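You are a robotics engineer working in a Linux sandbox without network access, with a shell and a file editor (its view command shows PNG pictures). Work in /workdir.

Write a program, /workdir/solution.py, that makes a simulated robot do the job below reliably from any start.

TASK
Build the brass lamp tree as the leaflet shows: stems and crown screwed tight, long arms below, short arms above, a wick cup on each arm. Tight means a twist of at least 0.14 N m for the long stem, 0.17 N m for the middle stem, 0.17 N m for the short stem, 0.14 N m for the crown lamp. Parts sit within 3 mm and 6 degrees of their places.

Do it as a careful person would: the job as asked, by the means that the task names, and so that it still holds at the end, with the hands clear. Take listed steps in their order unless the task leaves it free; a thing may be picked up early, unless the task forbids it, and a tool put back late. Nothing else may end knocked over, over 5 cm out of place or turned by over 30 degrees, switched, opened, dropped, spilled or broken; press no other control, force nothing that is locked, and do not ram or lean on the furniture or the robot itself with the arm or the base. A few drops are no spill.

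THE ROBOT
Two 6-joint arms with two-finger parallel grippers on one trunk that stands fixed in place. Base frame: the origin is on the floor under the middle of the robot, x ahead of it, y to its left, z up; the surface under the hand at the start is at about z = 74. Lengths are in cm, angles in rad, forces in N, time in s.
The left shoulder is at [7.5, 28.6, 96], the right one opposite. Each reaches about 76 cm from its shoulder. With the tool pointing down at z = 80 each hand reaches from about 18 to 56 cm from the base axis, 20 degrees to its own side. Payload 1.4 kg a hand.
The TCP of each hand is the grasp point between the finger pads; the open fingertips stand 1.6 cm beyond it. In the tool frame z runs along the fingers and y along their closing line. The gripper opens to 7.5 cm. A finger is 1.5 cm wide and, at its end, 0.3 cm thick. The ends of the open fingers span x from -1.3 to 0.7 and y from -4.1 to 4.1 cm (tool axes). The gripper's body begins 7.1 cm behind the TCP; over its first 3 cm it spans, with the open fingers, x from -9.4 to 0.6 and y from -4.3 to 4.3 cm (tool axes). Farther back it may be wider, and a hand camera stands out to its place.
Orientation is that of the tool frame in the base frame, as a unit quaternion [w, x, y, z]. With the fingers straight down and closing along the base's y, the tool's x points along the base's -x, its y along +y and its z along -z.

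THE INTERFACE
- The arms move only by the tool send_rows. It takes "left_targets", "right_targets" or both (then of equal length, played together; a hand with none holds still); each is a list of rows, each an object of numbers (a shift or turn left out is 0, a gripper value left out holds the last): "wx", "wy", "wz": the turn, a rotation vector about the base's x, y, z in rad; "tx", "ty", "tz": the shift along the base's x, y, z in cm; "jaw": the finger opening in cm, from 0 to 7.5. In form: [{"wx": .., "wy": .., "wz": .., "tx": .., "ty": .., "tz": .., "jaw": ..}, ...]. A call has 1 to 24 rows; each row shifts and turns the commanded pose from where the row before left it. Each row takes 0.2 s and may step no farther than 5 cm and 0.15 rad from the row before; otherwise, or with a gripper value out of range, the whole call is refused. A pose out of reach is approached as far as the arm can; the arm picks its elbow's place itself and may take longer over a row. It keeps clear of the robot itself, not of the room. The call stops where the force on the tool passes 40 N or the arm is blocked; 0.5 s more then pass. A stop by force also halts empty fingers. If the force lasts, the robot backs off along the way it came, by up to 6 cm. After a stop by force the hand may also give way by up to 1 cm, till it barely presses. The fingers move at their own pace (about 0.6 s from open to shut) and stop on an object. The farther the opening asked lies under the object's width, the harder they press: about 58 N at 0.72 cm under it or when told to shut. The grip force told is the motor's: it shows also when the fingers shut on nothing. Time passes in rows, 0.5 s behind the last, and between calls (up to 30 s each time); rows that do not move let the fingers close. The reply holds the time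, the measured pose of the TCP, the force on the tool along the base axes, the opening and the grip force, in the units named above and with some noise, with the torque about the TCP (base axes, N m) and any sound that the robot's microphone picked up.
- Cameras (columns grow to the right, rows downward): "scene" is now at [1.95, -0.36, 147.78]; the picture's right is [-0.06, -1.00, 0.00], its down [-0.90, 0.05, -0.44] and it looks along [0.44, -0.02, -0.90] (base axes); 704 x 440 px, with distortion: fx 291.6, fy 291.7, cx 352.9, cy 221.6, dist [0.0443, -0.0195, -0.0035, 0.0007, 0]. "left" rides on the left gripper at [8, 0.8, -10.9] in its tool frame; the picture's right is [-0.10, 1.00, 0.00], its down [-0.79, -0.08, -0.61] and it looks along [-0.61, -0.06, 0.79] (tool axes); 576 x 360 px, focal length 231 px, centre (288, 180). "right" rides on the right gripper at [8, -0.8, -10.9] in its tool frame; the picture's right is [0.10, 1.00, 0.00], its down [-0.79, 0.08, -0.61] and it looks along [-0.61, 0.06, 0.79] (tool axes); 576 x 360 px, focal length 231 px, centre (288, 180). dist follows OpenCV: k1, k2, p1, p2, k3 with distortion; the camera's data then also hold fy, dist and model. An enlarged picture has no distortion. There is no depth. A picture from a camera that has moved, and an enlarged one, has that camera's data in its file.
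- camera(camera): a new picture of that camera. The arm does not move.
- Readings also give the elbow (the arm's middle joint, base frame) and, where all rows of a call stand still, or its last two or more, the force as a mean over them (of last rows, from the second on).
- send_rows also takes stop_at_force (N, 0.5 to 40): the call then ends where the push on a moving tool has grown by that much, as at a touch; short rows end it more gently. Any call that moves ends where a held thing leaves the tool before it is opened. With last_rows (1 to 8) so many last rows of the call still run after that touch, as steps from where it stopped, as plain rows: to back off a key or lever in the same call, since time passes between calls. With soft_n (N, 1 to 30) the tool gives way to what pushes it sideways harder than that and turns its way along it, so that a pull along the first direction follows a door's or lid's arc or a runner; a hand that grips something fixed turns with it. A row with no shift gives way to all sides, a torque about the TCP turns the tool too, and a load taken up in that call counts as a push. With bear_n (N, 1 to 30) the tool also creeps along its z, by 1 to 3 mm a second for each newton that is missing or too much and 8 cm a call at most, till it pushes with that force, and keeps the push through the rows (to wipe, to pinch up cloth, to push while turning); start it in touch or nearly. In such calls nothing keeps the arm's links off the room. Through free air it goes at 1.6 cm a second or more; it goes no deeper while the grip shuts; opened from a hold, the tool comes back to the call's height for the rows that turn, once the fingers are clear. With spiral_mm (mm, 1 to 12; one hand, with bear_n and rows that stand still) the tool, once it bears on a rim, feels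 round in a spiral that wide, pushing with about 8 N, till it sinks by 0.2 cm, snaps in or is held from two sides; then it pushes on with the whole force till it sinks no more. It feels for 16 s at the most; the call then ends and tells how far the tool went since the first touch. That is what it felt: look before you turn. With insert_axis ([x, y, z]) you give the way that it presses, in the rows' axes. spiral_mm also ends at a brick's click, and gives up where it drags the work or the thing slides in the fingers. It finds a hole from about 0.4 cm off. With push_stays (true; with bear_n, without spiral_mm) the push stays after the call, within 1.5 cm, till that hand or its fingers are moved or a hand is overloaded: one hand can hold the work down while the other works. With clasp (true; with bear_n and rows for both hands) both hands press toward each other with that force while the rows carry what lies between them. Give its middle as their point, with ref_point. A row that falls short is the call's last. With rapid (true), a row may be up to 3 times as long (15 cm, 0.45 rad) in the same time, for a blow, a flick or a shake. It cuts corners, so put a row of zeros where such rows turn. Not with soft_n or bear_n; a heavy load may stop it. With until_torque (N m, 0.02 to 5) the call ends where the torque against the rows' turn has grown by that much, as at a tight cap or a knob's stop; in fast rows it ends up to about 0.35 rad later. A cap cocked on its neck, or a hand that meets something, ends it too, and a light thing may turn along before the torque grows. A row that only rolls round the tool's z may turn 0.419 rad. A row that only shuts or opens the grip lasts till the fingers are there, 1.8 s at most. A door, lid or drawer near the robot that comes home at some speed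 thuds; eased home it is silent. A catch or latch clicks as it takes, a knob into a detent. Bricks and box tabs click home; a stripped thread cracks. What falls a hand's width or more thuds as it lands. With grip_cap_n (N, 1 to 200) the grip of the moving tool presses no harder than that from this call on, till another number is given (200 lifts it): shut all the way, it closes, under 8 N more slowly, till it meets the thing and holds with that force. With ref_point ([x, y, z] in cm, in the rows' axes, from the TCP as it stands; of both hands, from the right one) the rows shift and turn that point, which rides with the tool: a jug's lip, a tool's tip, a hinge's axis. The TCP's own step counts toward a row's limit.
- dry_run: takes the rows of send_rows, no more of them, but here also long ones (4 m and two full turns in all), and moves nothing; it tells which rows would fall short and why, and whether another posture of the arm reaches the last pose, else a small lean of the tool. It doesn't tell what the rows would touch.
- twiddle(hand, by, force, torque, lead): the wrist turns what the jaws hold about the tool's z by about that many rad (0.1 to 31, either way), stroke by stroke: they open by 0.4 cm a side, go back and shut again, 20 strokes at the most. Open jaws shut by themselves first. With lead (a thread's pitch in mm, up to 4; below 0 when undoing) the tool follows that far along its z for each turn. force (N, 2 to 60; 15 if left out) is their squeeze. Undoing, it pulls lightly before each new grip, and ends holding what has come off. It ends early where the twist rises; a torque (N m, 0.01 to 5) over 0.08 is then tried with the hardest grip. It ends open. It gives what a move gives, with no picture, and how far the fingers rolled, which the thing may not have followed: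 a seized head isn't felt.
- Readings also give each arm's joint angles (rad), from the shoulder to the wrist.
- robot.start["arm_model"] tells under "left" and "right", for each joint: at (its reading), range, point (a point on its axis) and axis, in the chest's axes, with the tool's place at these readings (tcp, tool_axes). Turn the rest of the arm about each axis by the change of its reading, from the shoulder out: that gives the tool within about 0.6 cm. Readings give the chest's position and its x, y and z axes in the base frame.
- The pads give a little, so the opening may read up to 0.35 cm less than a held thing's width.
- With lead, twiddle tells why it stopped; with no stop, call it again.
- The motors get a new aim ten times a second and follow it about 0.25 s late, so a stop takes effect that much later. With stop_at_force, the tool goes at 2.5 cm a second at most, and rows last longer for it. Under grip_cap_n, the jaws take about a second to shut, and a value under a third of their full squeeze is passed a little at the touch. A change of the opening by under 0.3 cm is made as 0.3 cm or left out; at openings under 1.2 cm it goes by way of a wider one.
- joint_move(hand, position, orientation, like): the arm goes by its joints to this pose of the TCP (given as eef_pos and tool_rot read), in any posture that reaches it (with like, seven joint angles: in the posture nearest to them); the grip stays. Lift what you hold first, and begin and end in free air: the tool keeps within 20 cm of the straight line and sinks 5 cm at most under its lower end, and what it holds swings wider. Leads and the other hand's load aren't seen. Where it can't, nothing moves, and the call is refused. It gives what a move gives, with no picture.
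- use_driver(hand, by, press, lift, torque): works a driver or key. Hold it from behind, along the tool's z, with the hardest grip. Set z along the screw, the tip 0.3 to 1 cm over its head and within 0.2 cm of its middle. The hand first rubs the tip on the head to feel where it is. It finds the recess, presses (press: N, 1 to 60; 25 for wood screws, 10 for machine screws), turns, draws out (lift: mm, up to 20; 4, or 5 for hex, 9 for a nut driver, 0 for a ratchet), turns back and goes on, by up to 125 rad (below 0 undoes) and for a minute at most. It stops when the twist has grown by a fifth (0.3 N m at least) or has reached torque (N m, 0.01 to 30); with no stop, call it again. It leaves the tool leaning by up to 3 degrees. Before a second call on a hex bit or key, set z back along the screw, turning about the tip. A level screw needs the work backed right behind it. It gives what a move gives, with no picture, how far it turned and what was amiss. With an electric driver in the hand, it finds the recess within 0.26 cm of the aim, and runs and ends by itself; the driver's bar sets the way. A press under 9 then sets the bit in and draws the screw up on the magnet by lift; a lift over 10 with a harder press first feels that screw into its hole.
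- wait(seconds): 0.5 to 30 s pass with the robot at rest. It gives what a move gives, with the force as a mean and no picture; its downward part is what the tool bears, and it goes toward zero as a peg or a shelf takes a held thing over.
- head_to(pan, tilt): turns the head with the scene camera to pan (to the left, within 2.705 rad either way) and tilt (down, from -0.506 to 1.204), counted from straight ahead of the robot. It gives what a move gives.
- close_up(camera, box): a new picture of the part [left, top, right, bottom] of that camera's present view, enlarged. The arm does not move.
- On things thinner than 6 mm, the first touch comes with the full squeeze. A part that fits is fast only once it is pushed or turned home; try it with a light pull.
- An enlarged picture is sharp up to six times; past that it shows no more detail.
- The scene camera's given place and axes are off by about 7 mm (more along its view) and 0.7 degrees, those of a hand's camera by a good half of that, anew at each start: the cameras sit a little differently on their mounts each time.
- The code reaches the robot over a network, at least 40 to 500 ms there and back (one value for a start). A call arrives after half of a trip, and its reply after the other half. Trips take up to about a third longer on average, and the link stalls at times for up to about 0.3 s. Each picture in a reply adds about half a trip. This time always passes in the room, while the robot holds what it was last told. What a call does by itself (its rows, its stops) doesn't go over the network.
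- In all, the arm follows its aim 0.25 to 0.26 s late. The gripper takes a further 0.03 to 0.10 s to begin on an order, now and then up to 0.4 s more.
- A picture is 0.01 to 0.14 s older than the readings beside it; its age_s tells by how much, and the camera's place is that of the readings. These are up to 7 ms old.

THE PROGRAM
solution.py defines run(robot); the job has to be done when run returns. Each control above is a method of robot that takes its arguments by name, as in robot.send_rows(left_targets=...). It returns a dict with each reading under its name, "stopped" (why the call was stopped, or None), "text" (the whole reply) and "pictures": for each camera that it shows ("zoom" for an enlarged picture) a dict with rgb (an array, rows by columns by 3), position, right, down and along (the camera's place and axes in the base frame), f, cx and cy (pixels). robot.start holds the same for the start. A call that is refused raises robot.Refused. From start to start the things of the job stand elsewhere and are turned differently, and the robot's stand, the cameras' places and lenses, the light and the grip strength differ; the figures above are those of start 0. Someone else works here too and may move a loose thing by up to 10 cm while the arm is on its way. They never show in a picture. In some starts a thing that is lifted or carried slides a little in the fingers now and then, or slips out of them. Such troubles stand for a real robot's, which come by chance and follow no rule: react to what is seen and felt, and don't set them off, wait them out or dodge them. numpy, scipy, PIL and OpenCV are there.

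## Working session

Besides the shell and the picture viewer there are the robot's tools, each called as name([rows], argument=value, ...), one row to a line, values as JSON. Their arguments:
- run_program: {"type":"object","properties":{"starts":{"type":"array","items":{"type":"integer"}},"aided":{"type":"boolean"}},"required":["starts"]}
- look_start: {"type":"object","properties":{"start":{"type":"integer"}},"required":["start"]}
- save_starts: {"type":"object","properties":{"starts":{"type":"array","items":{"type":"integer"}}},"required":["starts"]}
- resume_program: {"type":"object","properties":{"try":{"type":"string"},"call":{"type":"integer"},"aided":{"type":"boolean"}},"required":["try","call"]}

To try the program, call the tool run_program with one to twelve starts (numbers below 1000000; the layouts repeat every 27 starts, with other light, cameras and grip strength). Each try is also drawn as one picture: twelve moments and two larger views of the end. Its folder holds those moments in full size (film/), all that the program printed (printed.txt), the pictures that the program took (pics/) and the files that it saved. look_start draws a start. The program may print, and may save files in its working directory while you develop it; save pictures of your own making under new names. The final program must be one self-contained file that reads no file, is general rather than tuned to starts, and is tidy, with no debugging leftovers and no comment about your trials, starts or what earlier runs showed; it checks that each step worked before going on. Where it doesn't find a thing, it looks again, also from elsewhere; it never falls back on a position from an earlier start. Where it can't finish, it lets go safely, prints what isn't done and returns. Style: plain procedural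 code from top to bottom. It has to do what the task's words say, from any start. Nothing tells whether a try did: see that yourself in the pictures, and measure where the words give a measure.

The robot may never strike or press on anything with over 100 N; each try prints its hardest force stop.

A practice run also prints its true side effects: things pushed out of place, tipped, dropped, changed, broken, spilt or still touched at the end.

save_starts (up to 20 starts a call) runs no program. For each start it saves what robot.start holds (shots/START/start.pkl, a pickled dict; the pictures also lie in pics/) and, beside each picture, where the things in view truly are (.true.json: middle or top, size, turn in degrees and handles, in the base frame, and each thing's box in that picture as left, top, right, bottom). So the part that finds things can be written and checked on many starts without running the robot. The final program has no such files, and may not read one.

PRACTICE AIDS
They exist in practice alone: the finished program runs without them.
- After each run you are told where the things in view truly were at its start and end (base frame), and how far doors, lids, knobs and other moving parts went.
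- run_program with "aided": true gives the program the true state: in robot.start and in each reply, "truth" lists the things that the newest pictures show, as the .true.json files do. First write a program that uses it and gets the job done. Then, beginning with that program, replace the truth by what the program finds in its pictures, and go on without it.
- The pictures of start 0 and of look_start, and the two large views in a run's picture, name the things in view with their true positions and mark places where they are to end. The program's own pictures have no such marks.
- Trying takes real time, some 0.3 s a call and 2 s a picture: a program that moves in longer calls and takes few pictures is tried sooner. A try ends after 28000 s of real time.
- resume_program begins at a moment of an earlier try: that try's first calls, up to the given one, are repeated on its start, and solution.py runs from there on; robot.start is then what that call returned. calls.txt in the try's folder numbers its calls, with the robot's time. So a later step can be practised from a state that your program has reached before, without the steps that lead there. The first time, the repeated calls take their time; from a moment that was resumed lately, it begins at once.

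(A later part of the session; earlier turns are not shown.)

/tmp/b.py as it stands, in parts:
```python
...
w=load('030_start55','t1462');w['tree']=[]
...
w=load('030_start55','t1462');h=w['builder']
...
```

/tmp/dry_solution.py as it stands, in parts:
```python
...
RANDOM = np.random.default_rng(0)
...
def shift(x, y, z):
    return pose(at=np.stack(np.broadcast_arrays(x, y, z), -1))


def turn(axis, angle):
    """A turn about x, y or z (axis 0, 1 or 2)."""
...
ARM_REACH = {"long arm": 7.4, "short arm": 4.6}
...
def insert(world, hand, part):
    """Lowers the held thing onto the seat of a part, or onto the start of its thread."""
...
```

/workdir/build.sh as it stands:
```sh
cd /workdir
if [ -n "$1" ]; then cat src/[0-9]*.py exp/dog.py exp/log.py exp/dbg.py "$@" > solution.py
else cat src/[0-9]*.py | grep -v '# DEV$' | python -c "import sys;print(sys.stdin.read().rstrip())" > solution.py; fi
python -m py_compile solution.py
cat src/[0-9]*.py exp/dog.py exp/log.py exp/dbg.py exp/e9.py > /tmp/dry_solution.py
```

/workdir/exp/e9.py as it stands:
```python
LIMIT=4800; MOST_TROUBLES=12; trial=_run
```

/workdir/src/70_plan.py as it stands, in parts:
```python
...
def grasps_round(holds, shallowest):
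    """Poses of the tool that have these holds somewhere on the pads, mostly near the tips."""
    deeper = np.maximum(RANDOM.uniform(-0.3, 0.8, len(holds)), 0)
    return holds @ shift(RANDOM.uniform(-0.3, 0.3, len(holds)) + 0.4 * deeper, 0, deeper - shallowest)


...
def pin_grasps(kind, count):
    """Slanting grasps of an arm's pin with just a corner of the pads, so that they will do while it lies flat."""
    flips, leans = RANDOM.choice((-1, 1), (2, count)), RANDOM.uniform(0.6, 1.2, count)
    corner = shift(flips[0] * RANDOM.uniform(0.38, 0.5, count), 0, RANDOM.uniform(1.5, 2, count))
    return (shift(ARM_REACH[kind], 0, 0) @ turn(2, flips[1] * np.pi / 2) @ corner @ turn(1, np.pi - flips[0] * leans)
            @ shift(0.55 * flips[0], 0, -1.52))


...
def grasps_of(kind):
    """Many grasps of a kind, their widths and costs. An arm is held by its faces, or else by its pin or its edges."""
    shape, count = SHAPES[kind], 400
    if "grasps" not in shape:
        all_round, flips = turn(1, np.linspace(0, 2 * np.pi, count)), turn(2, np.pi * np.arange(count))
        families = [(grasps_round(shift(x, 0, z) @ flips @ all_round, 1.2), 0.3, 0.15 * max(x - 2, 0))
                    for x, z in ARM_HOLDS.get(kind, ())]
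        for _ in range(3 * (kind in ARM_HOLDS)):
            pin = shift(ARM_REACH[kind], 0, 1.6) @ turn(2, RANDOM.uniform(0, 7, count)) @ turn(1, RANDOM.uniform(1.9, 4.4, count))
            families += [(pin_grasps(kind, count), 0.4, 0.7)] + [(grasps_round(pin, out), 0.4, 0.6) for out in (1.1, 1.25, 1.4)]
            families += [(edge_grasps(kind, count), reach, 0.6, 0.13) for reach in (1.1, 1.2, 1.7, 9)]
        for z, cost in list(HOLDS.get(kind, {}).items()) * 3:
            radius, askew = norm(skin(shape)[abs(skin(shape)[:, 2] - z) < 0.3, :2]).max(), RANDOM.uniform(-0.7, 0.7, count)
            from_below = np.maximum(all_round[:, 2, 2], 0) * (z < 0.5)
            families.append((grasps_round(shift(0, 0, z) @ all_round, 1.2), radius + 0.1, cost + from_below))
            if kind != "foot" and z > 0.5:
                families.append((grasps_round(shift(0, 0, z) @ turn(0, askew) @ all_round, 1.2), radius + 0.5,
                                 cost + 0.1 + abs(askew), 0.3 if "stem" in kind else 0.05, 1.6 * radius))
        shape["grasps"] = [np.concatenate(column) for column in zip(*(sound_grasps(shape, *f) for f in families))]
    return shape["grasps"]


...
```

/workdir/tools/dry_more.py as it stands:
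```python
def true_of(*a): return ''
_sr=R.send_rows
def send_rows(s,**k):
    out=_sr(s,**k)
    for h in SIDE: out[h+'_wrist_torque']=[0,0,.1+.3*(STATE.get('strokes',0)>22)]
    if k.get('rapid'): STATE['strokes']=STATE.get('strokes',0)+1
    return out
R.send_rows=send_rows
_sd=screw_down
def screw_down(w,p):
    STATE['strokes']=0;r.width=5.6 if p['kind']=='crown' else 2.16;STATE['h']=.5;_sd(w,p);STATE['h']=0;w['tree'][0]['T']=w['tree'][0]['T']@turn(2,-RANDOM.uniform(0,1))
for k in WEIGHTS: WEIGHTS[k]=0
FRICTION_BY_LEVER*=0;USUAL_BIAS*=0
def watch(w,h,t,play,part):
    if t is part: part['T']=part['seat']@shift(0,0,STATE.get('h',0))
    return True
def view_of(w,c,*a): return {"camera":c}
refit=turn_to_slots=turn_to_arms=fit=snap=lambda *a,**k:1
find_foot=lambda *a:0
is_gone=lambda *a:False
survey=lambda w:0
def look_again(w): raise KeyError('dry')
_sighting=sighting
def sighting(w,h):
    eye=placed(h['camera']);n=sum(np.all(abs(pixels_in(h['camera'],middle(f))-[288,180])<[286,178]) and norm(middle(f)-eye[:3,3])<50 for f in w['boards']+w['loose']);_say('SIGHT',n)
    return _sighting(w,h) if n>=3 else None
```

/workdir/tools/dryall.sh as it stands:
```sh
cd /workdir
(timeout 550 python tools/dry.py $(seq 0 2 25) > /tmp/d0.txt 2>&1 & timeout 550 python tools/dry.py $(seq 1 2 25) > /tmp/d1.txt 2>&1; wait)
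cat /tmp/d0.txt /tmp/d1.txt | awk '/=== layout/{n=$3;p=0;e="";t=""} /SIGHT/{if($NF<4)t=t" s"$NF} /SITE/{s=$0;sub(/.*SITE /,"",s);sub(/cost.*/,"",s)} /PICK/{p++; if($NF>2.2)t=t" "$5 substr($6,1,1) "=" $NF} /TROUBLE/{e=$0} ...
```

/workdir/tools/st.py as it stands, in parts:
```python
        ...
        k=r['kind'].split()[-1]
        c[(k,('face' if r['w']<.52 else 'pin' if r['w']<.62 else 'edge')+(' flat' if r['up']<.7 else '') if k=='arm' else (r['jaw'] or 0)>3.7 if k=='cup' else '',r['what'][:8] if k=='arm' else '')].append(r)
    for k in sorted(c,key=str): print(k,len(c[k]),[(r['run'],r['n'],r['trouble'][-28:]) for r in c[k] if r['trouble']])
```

```bash
cd /workdir && python - <<'E'
import sys;sys.path.insert(0,'tools');from ed import *
sub('''            pin = shift(ARM_REACH[kind], 0, 1.6) @ turn(2, RANDOM.uniform(0, 7, count)) @ turn(1, RANDOM.uniform(1.9, 4.4, count))
            families += [(pin_grasps(kind, count), 0.4, 0.7)] + [(grasps_round(pin, out), 0.4, 0.6) for out in (1.1, 1.25, 1.4)]
''','''            disc = shift(ARM_REACH[kind], 0, 0.74) @ turn(2, RANDOM.uniform(0, 7, count)) @ turn(1, RANDOM.uniform(1.9, 4.4, count))
            families += [(pin_grasps(kind, count), 0.4, 0.65)] + [(grasps_round(disc, out), 0.85, 0.55, 0.13, 1.4) for out in (1.1, 1.2)]
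''')
sub('or else by its pin or its edges','or else by its pin, disc or edges')
E
python /tmp/b.py | head -9; sed -i "s/'pin' if r\['w'\]<.62 else 'edge'/'pin' if r['w']<.62 else 'disc' if abs(r['w']-1.49)<.04 else 'edge'/" tools/st.py; cat >> tools/dry_more.py <<'E'
def look_again(w):
    if STATE.get('again',0)>3 or not w['in work'] or w['in work']['troubles']==0: STATE['again']=0;raise KeyError('dry')
    STATE['again']=STATE.get('again',0)+1
E
bash build.sh exp/e9.py && bash tools/dryall.sh | sed 's/ np1//g' | cut -c1-190; cat /tmp/d0.txt /tmp/d1.txt | grep "PICK\|SET\|INSERT" | grep -A1 "PICK.*arm" | grep -v "^--" | paste - - | sed 's/.* up \(.*\) w \(\S*\) .*s\] \(INS\|SET\).* \(\S*\)$/\1 \2 \3 \4/' | awk '{print ($1>.7?"up":"flat"), ($2<.52?"face":$2<.62?"pin":($2>1.45&&$2<1.53)?"disc":"edge"), $3, ($3=="SET"?($4>.7?"up":"flat"):"")}' | sort | uniq -c
```

```text
long arm [75.4  2.6 75.7] [-0.74 -0.67 -0.09]
left 3739 1 5 [4.6 4.6 4.6] [1.5] [0.55]
right 3739 20 3 [3.7 3.7 3.7] [1.5] [0.55 0.55 0.55]
short arm [72.5 -6.2 75.8] [-0.52  0.82 -0.24]
left 2897 1 0 [] [1.5] [0.55]
right 2897 6 10 [4.1 4.1 4.1] [0.6] [0.8  0.83 0.84]
cup [ 79.  -34.4  74. ] [1.   0.04 0.  ]
left 2508 0 0 [] [] []
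right 2508 2 1 [5.9] [3.9] [0.   0.01]
0 right [ 34.5 -50.6] D 35.2 crowd 1.5  picks 29 1587s] 22  longa=3.89 longa=2.42 shorta=4.74 shorta=2.88 shorta=3.34 
1 right [ 34.2 -10. ] D 34.6 crowd 3.0  picks 15 917s] 12  longa=2.61 [381 917s] TROUBLE no long arm is to be seen
2 right [ 34.7 -47.5] D 33.6 crowd 1.4  picks 29 1579s] 38  middles=2.72 shorts=2.50 longa=2.34 shorta=2.41 
3 right [ 31.3 -49.9] D 32.2 crowd 1.5  picks 32 1639s] 31  longs=3.16 longa=2.79 shorta=4.67 shorta=4.55 shorta=3.16 shorta=4.68 shorta=2.53 
4 right [ 33.7 -35.7] D 28.3 crowd 2.1  picks 25 1431s] 54  longa=3.60 
5 right [30.9 -9.3] D 32.4 crowd 1.5  picks 28 1487s] 49  middles=2.26 longa=4.84 longa=4.13 
6 right [ 38.8 -30.3] D 32.8 crowd 2.9  picks 28 1489s] 71  shorta=2.91 longa=2.43 
7 right [ 38.8 -24.6] D 33.2 crowd 3.7  picks 33 1614s] 68  shorta=2.65 longs=3.67 longa=2.65 longa=2.54 shorta=4.86 shorta=2.71 
8 right [ 34.  -12.4] D 33.0 crowd 3.4  picks 32 1570s] 92  s3 longa=2.37 longa=2.67 shorta=4.62 shorta=2.83 
9 right [ 31.7 -43.9] D 29.2 crowd 1.3  picks 27 1444s] 87  longs=2.56 shorts=3.42 longa=3.94 longa=4.87 longa=3.30 
10 right [31.5 -8.5] D 33.4 crowd 1.3  picks 25 1351s] 109  longa=3.80 
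11 right [ 33.9 -44.4] D 31.4 crowd 1.3  picks 27 1477s] 106  shorta=4.87 shorta=2.57 
12 right [ 39.5 -36.9] D 34.2 crowd 2.4  picks 33 1721s] 129  middles=5.60 longs=4.33 longa=4.92 longa=4.08 longa=2.57 longa=3.81 longa=4.67 
13 right [ 34.7 -40.1] D 30.4 crowd 2.2  picks 31 1646s] 131  longa=2.99 shorta=3.34 [692 1594s] TROUBLE the cup does not come to hand
14 right [ 32.7 -10.6] D 32.9 crowd 1.3  picks 29 1507s] 150  cupr=5.48 longs=2.34 
15 right [ 36.1 -19.1] D 32.0 crowd 2.6  picks 34 1708s] 154  s3 longa=4.50 longa=2.73 shorta=4.71 shorta=4.67 shorta=4.62 shorta=4.55 shorta=2.61 
16 right [ 34.3 -44.8] D 31.9 crowd 1.3  picks 31 1602s] 167  longs=2.62 shorta=4.76 shorta=3.57 
17 left [34.  44.8] D 31.7 crowd 1.3  picks 30 1574s] 173  longa=2.30 
18 right [ 38.3 -45. ] D 35.6 crowd 2.3  picks 29 1524s] 183  shorts=2.26 shorta=4.20 
19 right [ 40.2 -25.8] D 34.5 crowd 2.8  picks 31 1614s] 194  shorta=2.60 
20 right [ 30.7 -15.2] D 28.8 crowd 2.8  picks 30 1531s] 199  s3 shorta=4.54 shorta=2.71 
21 right [ 34.2 -10.2] D 34.5 crowd 2.7  picks 29 1490s] 211  longs=2.34 longa=2.35 longa=2.94 shorta=2.32 
22 right [ 34.2 -17.7] D 30.7 crowd 2.0  picks 26 1409s] 215  four-sloth=2.33 shorts=2.30 longa=2.31 
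23 right [ 35.1 -19.1] D 31.1 crowd 2.6  picks 15 893s] 222  cupr=7.08 [380 893s] TROUBLE no long arm is to be seen
24 right [30.8 -6.9] D 33.8 crowd 1.5  picks 27 1473s] 233  shorta=2.63 shorta=3.23 
25 right [ 32.  -51.8] D 34.0 crowd 1.6  picks 28 1509s] 239  shorta=5.24 shorta=2.89 
      3 flat disc INS 
     15 flat edge SET flat
      2 flat face SET up
      2 flat pin SET flat
     15 flat pin SET up
      2 up disc INS 
     21 up disc SET up
    169 up face INS 
     44 up face SET up
      6 up pin SET upTraceback (most recent call last):
  File "/tmp/b.py", line 14, in <module>
    t0=time.time();T,way=plan_sweep(w,h,t);print(way.round(1),T[:3,1:].T.round(2).tolist(),time.time()-t0)
                         ~~~~~~~~~~^^^^^^^
  File "all", line 1752, in plan_sweep
  File "all", line 2464, in say
BrokenPipeError: [Errno 32] Broken pipe
Exception ignored on flushing sys.stdout:
BrokenPipeError: [Errno 32] Broken pipe
```

```bash
cd /workdir && ls && wc -l src/* && cat tools/smoke.py && cat exp/e9.py && cat build.sh
```

```text
__pycache__
build.sh
cache
exp
pics
runs
shots
solution.py
src
start0
tools
   102 src/10_base.py
   157 src/20_solids.py
   116 src/30_shapes.py
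   111 src/35_arms.py
   244 src/40_fit.py
   256 src/50_find.py
   192 src/60_motion.py
   252 src/65_look.py
   339 src/70_plan.py
   108 src/75_setup.py
   234 src/80_skills.py
   198 src/85_recover.py
   116 src/90_main.py
  2425 total
# crash test: recovery code on recorded (mismatched) pictures. usage: smoke.py run tNNN
s=open('/workdir/tools/dry.py').read();exec(open('/workdir/tools/off.py').read());exec(s[s.index('class R:'):s.index('def first_survey')])
name,t=sys.argv[1:3];r=R();w=restore(r,rundir(name)+'/'+t+'.pkl');w['tree room']['shape']=TREE_ROOM
for h in SIDE: r.q[h]=w['hands'][h]['q']-w['hands'][h]['offset'];r.T[h]=w['hands'][h]['aim'];r.jaw[h]=w['hands'][h]['jaw']
todo=[int(l.split()[0]) for l in open(rundir(name)+'/calls.txt') if l.split()[-1]=='close_up' and int(l.split()[0])>STATE['n']]
def close_up(**k): return dict(pictures=dict(zoom=pic(name,todo.pop(0))))
r.close_up=close_up;r.width=.5;save=snap=lambda *a:0;MOST_TROUBLES=3;_run(r)
LIMIT=4800; MOST_TROUBLES=12; trial=_run
cd /workdir
if [ -n "$1" ]; then cat src/[0-9]*.py exp/dog.py exp/log.py exp/dbg.py "$@" > solution.py
else cat src/[0-9]*.py | grep -v '# DEV$' | python -c "import sys;print(sys.stdin.read().rstrip())" > solution.py; fi
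python -m py_compile solution.py
cat src/[0-9]*.py exp/dog.py exp/log.py exp/dbg.py exp/e9.py > /tmp/dry_solution.py
```

```bash
cd /workdir && cat src/85_recover* src/90_main*
```

```text
# ---------------------------------------------------------------- looking again

TREE_ROOM = turned((11.2, 0), (11.2, 16), (8.5, 16.5), (8.5, 23.2), (3, 23.5), (3, 28.5))


def put_away(world, hand):
    """Sets the held thing down on a free spot: as it rests best, or else as it is held."""
    thing = hand["held"]
    rests = np.vstack([spare_places(world, thing, rest) for rest in rests_of(thing["kind"]) * 5])
    rests = rests @ turn(2, RANDOM.uniform(0, 2 * np.pi, len(rests)) * (thing["kind"] not in ARM_REACH))
    goals = np.vstack([rests, spare_places(world, thing, placed(thing))])
    costs = 0.02 * norm((goals - placed(thing))[:, :3, 3]) - 0.5 * goals[:, 2, 2] + 3 * (np.arange(len(goals)) >= len(rests))
    costs = work_costs(hand, goals @ inverse(thing["T"]), np.full(len(goals), hand["jaw"]), obstacles(world), costs)
    check(costs.min() < np.inf, "no place to set down the " + thing["kind"])
    set_down(world, hand, goals[np.argmin(costs)])


def clear_hands(world):
    """Lifts the hands off whatever they touch, empties them and parks them."""
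    hands = sorted(world["hands"].values(), key=lambda hand: hand["held"] is None)
    for hand in hands:
        take_readings(hand, world["robot"].wait(seconds=0.5))
        hand["held"] = hand["held"] if hand["jaw"] > 0.2 else None
        if not hand["held"] and hand["jaw"] < WIDE_OPEN - 0.3:
            set_jaws(hand, opening_for(hand["jaw"]))
        q = joints_for(hand["base"], shift(0, 0, np.arange(5)) @ hand["T"])
        gap = gaps(body_balls(hand, q, hand["jaw"]), obstacles(world), 2)
        rising = np.cumprod((gap > min(gap[0], 0.3) - 0.1) & (joint_room(hand, q) > 0)) > 0
        if rising[1] and (hand["held"] or gap[0] < 2):
            follow(hand, list(q[rising][1:]), 0.3, free=False, may_stop=True)
    for hand in hands:
        if hand["held"]:
            put_away(world, hand)
        travel(world, hand, PARKED[hand["side"]], WIDE_OPEN)
        reset_base(hand)


def is_gone(views, frame, others):
    """Whether the views show a frame's place, but not its shape there."""
    given = frame["T"]
    shares, counts, _ = fit([(view, frame) for view in views], [belief(frame, 0.1, 0.02)], others, (0.2, 0.1, 0.05))
    frame["T"] = given
    if match(shares, counts) < 0.65: say('  gone?', frame['kind'], middle(frame).round(0), shares.round(2), counts)  # DEV
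    return counts.sum() > 30 and match(shares, counts) < (0.5 if frame["kind"] in KIT else 0.25)


def trunk_of(world):
    return [part for part in world["tree"] if part["kind"] not in ("cup", *ARM_REACH)]


def find_foot(world, view):
    """Measures anew where the tree stands, for it may slide on the table."""
    foot, trunk, others = world["tree"][0], trunk_of(world), frames_in(world)
    given, tries = foot["T"], []
    for slide in [np.zeros(3)] + likely_shifts(view, trunk, others, 11):
        foot["T"] = moved(given, slide)
        settle(view, foot, [])
        tries.append((refit(view, trunk, foot, (0.3, 0.3, 0.001), 1e-4, others, 1.5) - 0.01 * norm(slide), foot["T"]))
    foot["T"] = max(tries, key=lambda t: t[0])[1]
    say('FOOT', np.round([t[0] for t in tries], 2), (10 * difference(foot['T'], given)[:3]).round(1))  # DEV


def turn_to_arms(views, hub, arms, others):
    """Turns a hub about its axis until the arms in it lie on the views' edges."""
    given = hub["T"]
    best, period = (0.4, given), 2 * np.pi / (len(arms) if len(arms) == SLOTS[hub["kind"]] else 1)
    for angle in sorted(wrap(np.arange(0, period, 0.08), period), key=abs):
        hub["T"] = given @ turn(2, angle)
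        pairs = [(view, arm) for view in views for arm in arms]
        shares, counts, _ = fit(pairs, [belief(hub, *SEAT_PLAY[hub["kind"]])], others, (0.25, 0.1))
        best = max(best, (match(shares, counts), hub["T"]), key=lambda b: b[0])
        if best[0] > 0.7:
            break
    say('  arms %.2f' % best[0], '%.2f' % difference(best[1], given)[5], shares.round(1), counts)  # DEV
    hub["T"] = best[1]
    check(best[0] > 0.4 or len(arms) == 1, "the arms of the tree can't be made out")


def find_tree(world):
    """Measures anew how the tree stands and how its hubs are turned. Returns the views that show it."""
    hand, foot = world["builder"], world["tree"][0]
    centre = apply(foot["T"], (0, 0, 16))
    reset_base(hand)
    for q in viewpoints(world, hand, centre, 26, 0.9)[:1]:
        take_places(world, q, WIDE_OPEN, centre)
    points, others = apply(foot["T"], skin(TREE_ROOM)[::20]), frames_in(world)
    views = [still_view(world, camera, points) for camera in (world["scene"], hand["camera"], world["helper"]["camera"])
             if in_sight(camera, centre)]
    find_foot(world, views[0])
    views = [view for view in views if refit(view, trunk_of(world), view["camera"], 0.3, 0.002, others, 1.5) > 0.45]
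    check(views, "the tree can't be made out")
    for hub in (part for part in world["tree"] if part["kind"] in SLOTS):
        arms = [part for part in world["tree"] if part["parent"] is hub and part["done"]]
        if arms:
            turn_to_arms(views, hub, arms, others)
        else:
            turn_to_slots(views, hub, others)
        fit([(view, part) for view in views for part in [hub] + arms], [belief(hub, *SEAT_PLAY[hub["kind"]])], others, (0.1, 0.05))
        say('HUB', hub['kind'], len(views), 'yaw %.1f' % np.degrees(np.arctan2(*placed(hub)[1::-1, 0])))  # DEV
    for view in views: snap(view, world['tree'], others, 'tree')  # DEV
    return views


def look_over_tree(world):
    """Notes the arms and cups that seem to have left their places."""
    views = find_tree(world)
    for part in world["tree"]:
        if part["kind"] in ("cup", *ARM_REACH) and not any(other["parent"] is part for other in world["tree"]):
            part["done"] &= not is_gone(views, part, frames_in(world))


def examine(world, part):
    """Looks at a doubtful part of the tree, from several sides if need be. One that is out of place counts as loose."""
    hand, seated = world["builder"], None
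    for distance, steepness in ((20, 0.5), (23, 0.9), (26, 0.6)):
        places = viewpoints(world, hand, middle(part), distance, steepness)
        if seated is None and len(places):
            take_places(world, places[0], WIDE_OPEN, seat_of(part)[:3, 3])
            seated = is_seated(world, part, UNSCREWED if part["kind"] in TWISTS else 0.2)
    part["lost"] = seated is None
    if not seated:
        world["tree"] = without(world["tree"], part)
        world["loose"] += [] if part["lost"] else [make_thing(part["kind"], placed(part))]


def find_missing(world, view, small, region):
    """Things of the missing kinds in a region of a view, also on the boards or the foot, and the places of other brass."""
    known = frames_in(world)[len(world["boards"]):]
    return find_parts(view, small, region, missing_kinds(world), world["boards"] + world["tree"][:1], known)


def look_closer(world, scene_view, place, guesses):
    """Looks for missing things round a place with a hand's camera, and settles the guesses there: all must suit both views."""
    hand = nearest_hand(world, place)
    places = viewpoints(world, hand, place, 22, 1.3)
    if not len(places):
        return
    travel(world, hand, places[0], WIDE_OPEN)
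    view = still_view(world, hand["camera"], place[None], 8)
    small = shrunk(view, view["f"] / (8 * project(view, place)[1]))
    region = cv2.circle(np.zeros(small["rgb"].shape[:2], np.uint8), project(small, place)[0].astype(int).tolist(), 80, 1, -1)
    others = world["boards"] + world["loose"] + world["tree"]
    landmarks = [frame for frame in others if norm(middle(frame) - place) < frame["shape"]["radius"] + 10]
    camera_play = 0.02 if refit(view, landmarks, view["camera"], 0.3, 0.002, frames_in(world)) > 0.55 else 0.3
    found = find_missing(world, view, small, region)[0] + [thing for thing in guesses if norm(middle(thing) - place) < 5]
    guesses[:] = [thing for thing in guesses if norm(middle(thing) - place) >= 5]
    for thing in found:
        closer = dict(view, camera=dict(view["camera"]))
        beliefs = [belief(thing, (0.3, 0.3, 0.06), 0.05), belief(closer["camera"], camera_play, 0.001)]
        shares, counts, _ = fit([(closer, thing), (scene_view, thing)], beliefs, others, (0.3, 0.15, 0.08, 0.04))
        say('  closer', thing['kind'], middle(thing).round(1), '%.2f' % thing['quality'], shares.round(2), counts, 'low %.2f' % points_of(thing)[:, 2].min())  # DEV
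        thing["quality"] = match(shares, counts)
    snap(view, found, others, 'closer')  # DEV
    take_in(world, [thing for thing in found if thing["quality"] > 0.55])


def survey(world):
    """Looks over the table again, forgets the things that have moved, and searches for all that are missing."""
    for hand in world["hands"].values():
        travel(world, hand, PARKED[hand["side"]], WIDE_OPEN)
    view, others, troubled = overview(world), frames_in(world), world["in work"]
    small = shrunk(view, view["f"] / 640)
    _, wood, cloth, paper = materials(small["rgb"])
    region = find_table(small, cloth, paper)[2]
    if any(is_gone([view], board, others) for board in world["boards"]):
        world["boards"] = max(find_boards(view, small, wood & region), world["boards"], key=len)
    world["loose"] = [thing for thing in world["loose"] if not is_gone([view], thing, others)]
    kept = len(world["loose"])
    found, puzzles = find_missing(world, view, small, region)
    say('SURVEY', missing_kinds(world), [(t['kind'], middle(t).round(0), round(t['quality'], 2)) for t in found], np.round(puzzles))  # DEV
    snap(view, world['loose'] + found, others, 'survey')  # DEV
    blind_spots = [apply(board["T"], (0, y, 1)) for board in world["boards"] for y in (-7, 7)]
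    blind_spots += [foot["T"][:3, 3] + (x, y, 1) for foot in world["tree"][:1] for x, y in ((11, 0), (4, 11), (4, -11))]
    for place in [middle(thing) for thing in found] + puzzles[:4] + blind_spots:
        if missing_kinds(world):
            look_closer(world, view, place, found)
    take_in(world, found)
    for thing in world["loose"][kept:]:
        thing["troubles"] = troubled["troubles"] + 1 if troubled and thing["kind"] == troubled["kind"] else 0


def look_again(world):
    """Finds out how things stand after a step has failed."""
    if world.pop('resumed', 0): return  # DEV
    clear_hands(world)
    if world["tree"]:
        find_foot(world, overview(world))
        look_over_tree(world)
    world["loose"] = without(world["loose"], world["in work"])
    for part in due_parts(world):
        if part["lost"] and part["parent"]["done"] and part["kind"] in missing_kinds(world):
            part["T"] = part["seat"]
            world["tree"].append(part)
    for part in [part for part in world["tree"] if not part["done"]]:
        examine(world, part)
    survey(world)


# ---------------------------------------------------------------- building the tree

ELBOW_ROOM, MOST_TROUBLES = 13, 30
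HUB_DRAG = 0.12  # how far a hub turns along while the stem above it is tightened


def choose_site(world):
    """Settles which hand builds the tree and where: near its shoulder, with few parts in the way or out of its reach."""
    spots = free_spots(world, world["boards"] + world["fixtures"], 6.8)[:, :2]
    parts = np.array([middle(thing)[:2] for thing in world["loose"] if thing["kind"] != "foot"])
    crowding = np.clip((ELBOW_ROOM + 1 - cdist(spots, parts)), 0, 1).sum(1) + 0.03 * abs(spots[:, 1]) + np.maximum(31 - spots[:, 0], 0)
    costs = np.array([crowding + ((norm(spots - base[:2, 3]) - 31) / 4.5) ** 4 + np.sum(norm(parts - base[:2, 3]) > 60)
                      for base in SHOULDERS.values()])
    side, best = np.unravel_index(np.argmin(costs), costs.shape)
    world.update(builder=list(world["hands"].values())[side], site=spots[best])
    world["helper"] = world["hands"][OTHER[world["builder"]["side"]]]
    world["tree room"] = {"T": shift(*world["site"], TABLE), "shape": TREE_ROOM}
    say('SITE', world['builder']['side'], world['site'].round(1), 'D %.1f crowd %.1f cost %.1f' % (norm(world['site'] - world['builder']['base'][:2, 3]), crowding[best], costs.min()))  # DEV


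def is_in_the_way(world, thing):
    """Whether a thing lies too near the site, or could hardly be taken once the tree stands there."""
    return (norm(middle(thing)[:2] - world["site"]) < ELBOW_ROOM
            or all(len(ways_to_take(world, world[role], thing, 0, [world["tree room"]])[0]) < 8 for role in ("builder", "helper")))


def stand_foot(world, foot, part):
    """Clears the site as far as the hands can, and stands the foot on it."""
    things = [thing for thing in without(world["loose"], foot) if is_in_the_way(world, thing)]
    things.sort(key=lambda thing: norm(middle(thing)[:2] - world["site"]))
    for _ in range(2):
        things = [thing for thing in things if is_in_the_way(world, thing) and not move_aside(world, thing)]
    check(all(norm(points_of(thing)[:, :2] - world["site"]).min() > 6.5 for thing in things), "the site can't be cleared")
    goals = shift(*world["site"], TABLE) @ turn(2, np.arange(24) * np.pi / 12)
    plan = cheapest(plan_carry(world, hand, foot, goals) for hand in world["hands"].values())
    if plan["cost"] == np.inf and move_aside(world, foot):
        plan = plan_carry(world, world["builder"], foot, goals)
    check(plan["cost"] < np.inf, "no grasp takes the foot to its site")
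    pick(world, plan)
    set_down(world, plan["hand"], plan["goal"])
    part["T"] = shift(*foot["T"][:2, 3], TABLE)
    world.update(loose=without(world["loose"], foot), tree=[part])


def turn_seat(world, hub):
    """Turns the lower hub's slots half away from the builder, and one of the upper hub's midway between two of them."""
    x, y, _ = apply(inverse(placed(hub["parent"])), world["builder"]["base"][:3, 3])
    if hub["kind"] == "three-slot hub":
        x, y, _ = (inverse(placed(hub["parent"])) @ placed(world["tree"][2]))[:3, 0]
    hub["T"] = hub["seat"] = shift(*hub["seat"][:3, 3]) @ turn(2, np.arctan2(y, x) + np.pi / 4 + HUB_DRAG)


def due_parts(world):
    """The parts that are not done, in the leaflet's order."""
    return [part for part in world["parts"] if not part["done"]]


def add_part(world):
    """Does the next step of the leaflet. An arm may go into any free slot of its hub; those that lie flat have first choice."""
    begun = [part for part in world["tree"] if not part["done"]]
    part = (begun + due_parts(world))[0]
    kind = part["kind"]
    if not begun:
        things = sorted((thing for thing in world["loose"] if thing["kind"] == kind),
                        key=lambda thing: norm(middle(thing)[:2] - world["site"]) + 100 * thing["troubles"])
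        check(things, "no " + kind + " is to be seen")
        if kind == "foot":
            stand_foot(world, things[0], part)
        elif kind in ARM_REACH:
            on_tree = [thing for thing in things if middle(thing)[2] > TABLE + 9]
            flat = [thing for thing in things if thing["T"][2, 2] < 0.7 and thing["troubles"] < 2]
            part = fetch(world, on_tree or flat or things, [other for other in due_parts(world) if other["kind"] == kind])
            mount(world, part)
        else:
            if kind in SLOTS:
                turn_seat(world, part)
            mount(world, fetch(world, things[:1], [part]))
    if kind in TWISTS:
        screw_down(world, part)
        find_tree(world)
        check(is_seated(world, part), "the " + kind + " is not screwed home")
    part["done"], world["in work"] = True, None


def build_tree(world):
    """Builds as much of the tree as is left, and looks it over."""
    if "site" in world:
        look_again(world)
    else:
        get_ready(world)
        if missing_kinds(world):
            survey(world)
        choose_site(world)
    for _ in due_parts(world):
        save(world, 'w%d' % STATE['n'])  # DEV
        add_part(world)
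    look_over_tree(world)
    check(not due_parts(world), "a part seems to have left its place")


def run(robot):
    world = {"robot": robot, "hands": {side: make_hand(robot, side) for side in SIDE}, "parts": lamp_tree(),
             "boards": [], "loose": [], "tree": [], "fixtures": [], "in work": None, "free twists": [0.08]}
    world = STATE.get('world', world)  # DEV
    for job, tries in ((build_tree, MOST_TROUBLES), (clear_hands, 4)):
        for _ in range(tries):
            try:
                job(world)
                break
            except (RuntimeError, robot.Refused) as trouble:
                print("Trouble:", trouble)
                say('TROUBLE', trouble); save(world, 't%d' % STATE['n'])  # DEV
    left = [part["kind"] for part in due_parts(world)]
    print("Not done: " + ", ".join(left) if left else "The lamp tree is built.")
```

```bash
cd /workdir && bash build.sh exp/e9.py && (timeout 280 python tools/smoke.py 030_start57 t1238 2>&1 | cut -c1-160 | tail -25) ; (timeout 280 python tools/smoke.py 030_start58 t1330 2>&1 | cut -c1-160 | tail -25)
```

```text
[1238 0s] FOOT [0. 0.] [-0.  0.  0.]
[1238 0s]   refit cam scene 0.00 [0. 0. 0.] [0. 0. 0.]
[1238 0s]   refit cam right 0.00 [0. 0. 0.] [-0. -0. -0.]
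[1238 0s]   refit cam left 0.14 [0. 0. 0.] [ 0. -0. -0.]
Trouble: the tree can't be made out
[1238 0s] TROUBLE the tree can't be made out
[1238 0s]   restate 0 [0. 0. 0. 0. 0. 0.]
[1238 0s]   restate 0 [0. 0. 0. 0. 0. 0.]
[1238 0s]   refit foot 0.69 [-0.1 -0.1  0. ] [ 0. -0. -0.]
[1238 0s]   refit foot 0.69 [-0.1 -0.1  0. ] [ 0. -0. -0.]
[1238 0s] FOOT [0.69 0.69] [-0.1 -0.1  0. ]
[1238 0s]   restate 0 [0. 0. 0. 0. 0. 0.]
[1238 0s]   lookout 46 63 2.05 hid 0.78 [36. 19. 92.]
[1238 0s]   restate 0 [0. 0. 0. 0. 0. 0.]
[1238 0s]   refit foot 0.00 [0. 0. 0.] [0. 0. 0.]
[1238 0s]   refit foot 0.00 [0. 0. 0.] [0. 0. 0.]
[1238 0s] FOOT [0. 0.] [-0.  0.  0.]
[1238 0s]   refit cam scene 0.00 [0. 0. 0.] [0. 0. 0.]
[1238 0s]   refit cam right 0.00 [0. 0. 0.] [-0.  0.  0.]
[1238 0s]   refit cam left 0.00 [0. 0. 0.] [0. 0. 0.]
Trouble: the tree can't be made out
[1238 0s] TROUBLE the tree can't be made out
[1238 0s]   restate 0 [0. 0. 0. 0. 0. 0.]
[1238 0s]   restate 0 [0. 0. 0. 0. 0. 0.]
Not done: cup, cup, cup, cup, cup, cup, cup
[1330 0s] FOOT [0. 0.] [-0.  0.  0.]
[1330 0s]   refit cam scene 0.00 [0. 0. 0.] [0. 0. 0.]
[1330 0s]   refit cam right 0.08 [0. 0. 0.] [0. 0. 0.]
[1330 0s]   refit cam left 0.00 [0. 0. 0.] [0. 0. 0.]
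Trouble: the tree can't be made out
[1330 0s] TROUBLE the tree can't be made out
[1330 0s]   restate 0 [0. 0. 0. 0. 0. 0.]
[1330 0s]   restate 0 [0. 0. 0. 0. 0. 0.]
[1330 0s]   refit foot 0.71 [ 0. -0.  0.] [ 0. -0.  0.]
[1330 0s]   refit foot 0.71 [ 0. -0.  0.] [ 0. -0.  0.]
[1330 0s] FOOT [0.71 0.71] [ 0. -0.  0.]
[1330 0s]   restate 0 [0. 0. 0. 0. 0. 0.]
[1330 0s]   lookout 8 77 1.95 hid 0.79 [ 13.  14. 105.]
[1330 0s]   restate 0 [0. 0. 0. 0. 0. 0.]
[1330 0s]   refit foot 0.00 [0. 0. 0.] [0. 0. 0.]
[1330 0s]   refit foot 0.00 [0. 0. 0.] [0. 0. 0.]
[1330 0s] FOOT [0. 0.] [-0.  0.  0.]
[1330 0s]   refit cam scene 0.00 [0. 0. 0.] [0. 0. 0.]
[1330 0s]   refit cam right 0.13 [0. 0. 0.] [ 0. -0. -0.]
[1330 0s]   refit cam left 0.00 [0. 0. 0.] [0. 0. 0.]
Trouble: the tree can't be made out
[1330 0s] TROUBLE the tree can't be made out
[1330 0s]   restate 0 [0. 0. 0. 0. 0. 0.]
[1330 0s]   restate 0 [0. 0. 0. 0. 0. 0.]
Not done: short arm, short arm, short arm, crown, cup, cup, cup, cup, cup, cup, cup
```

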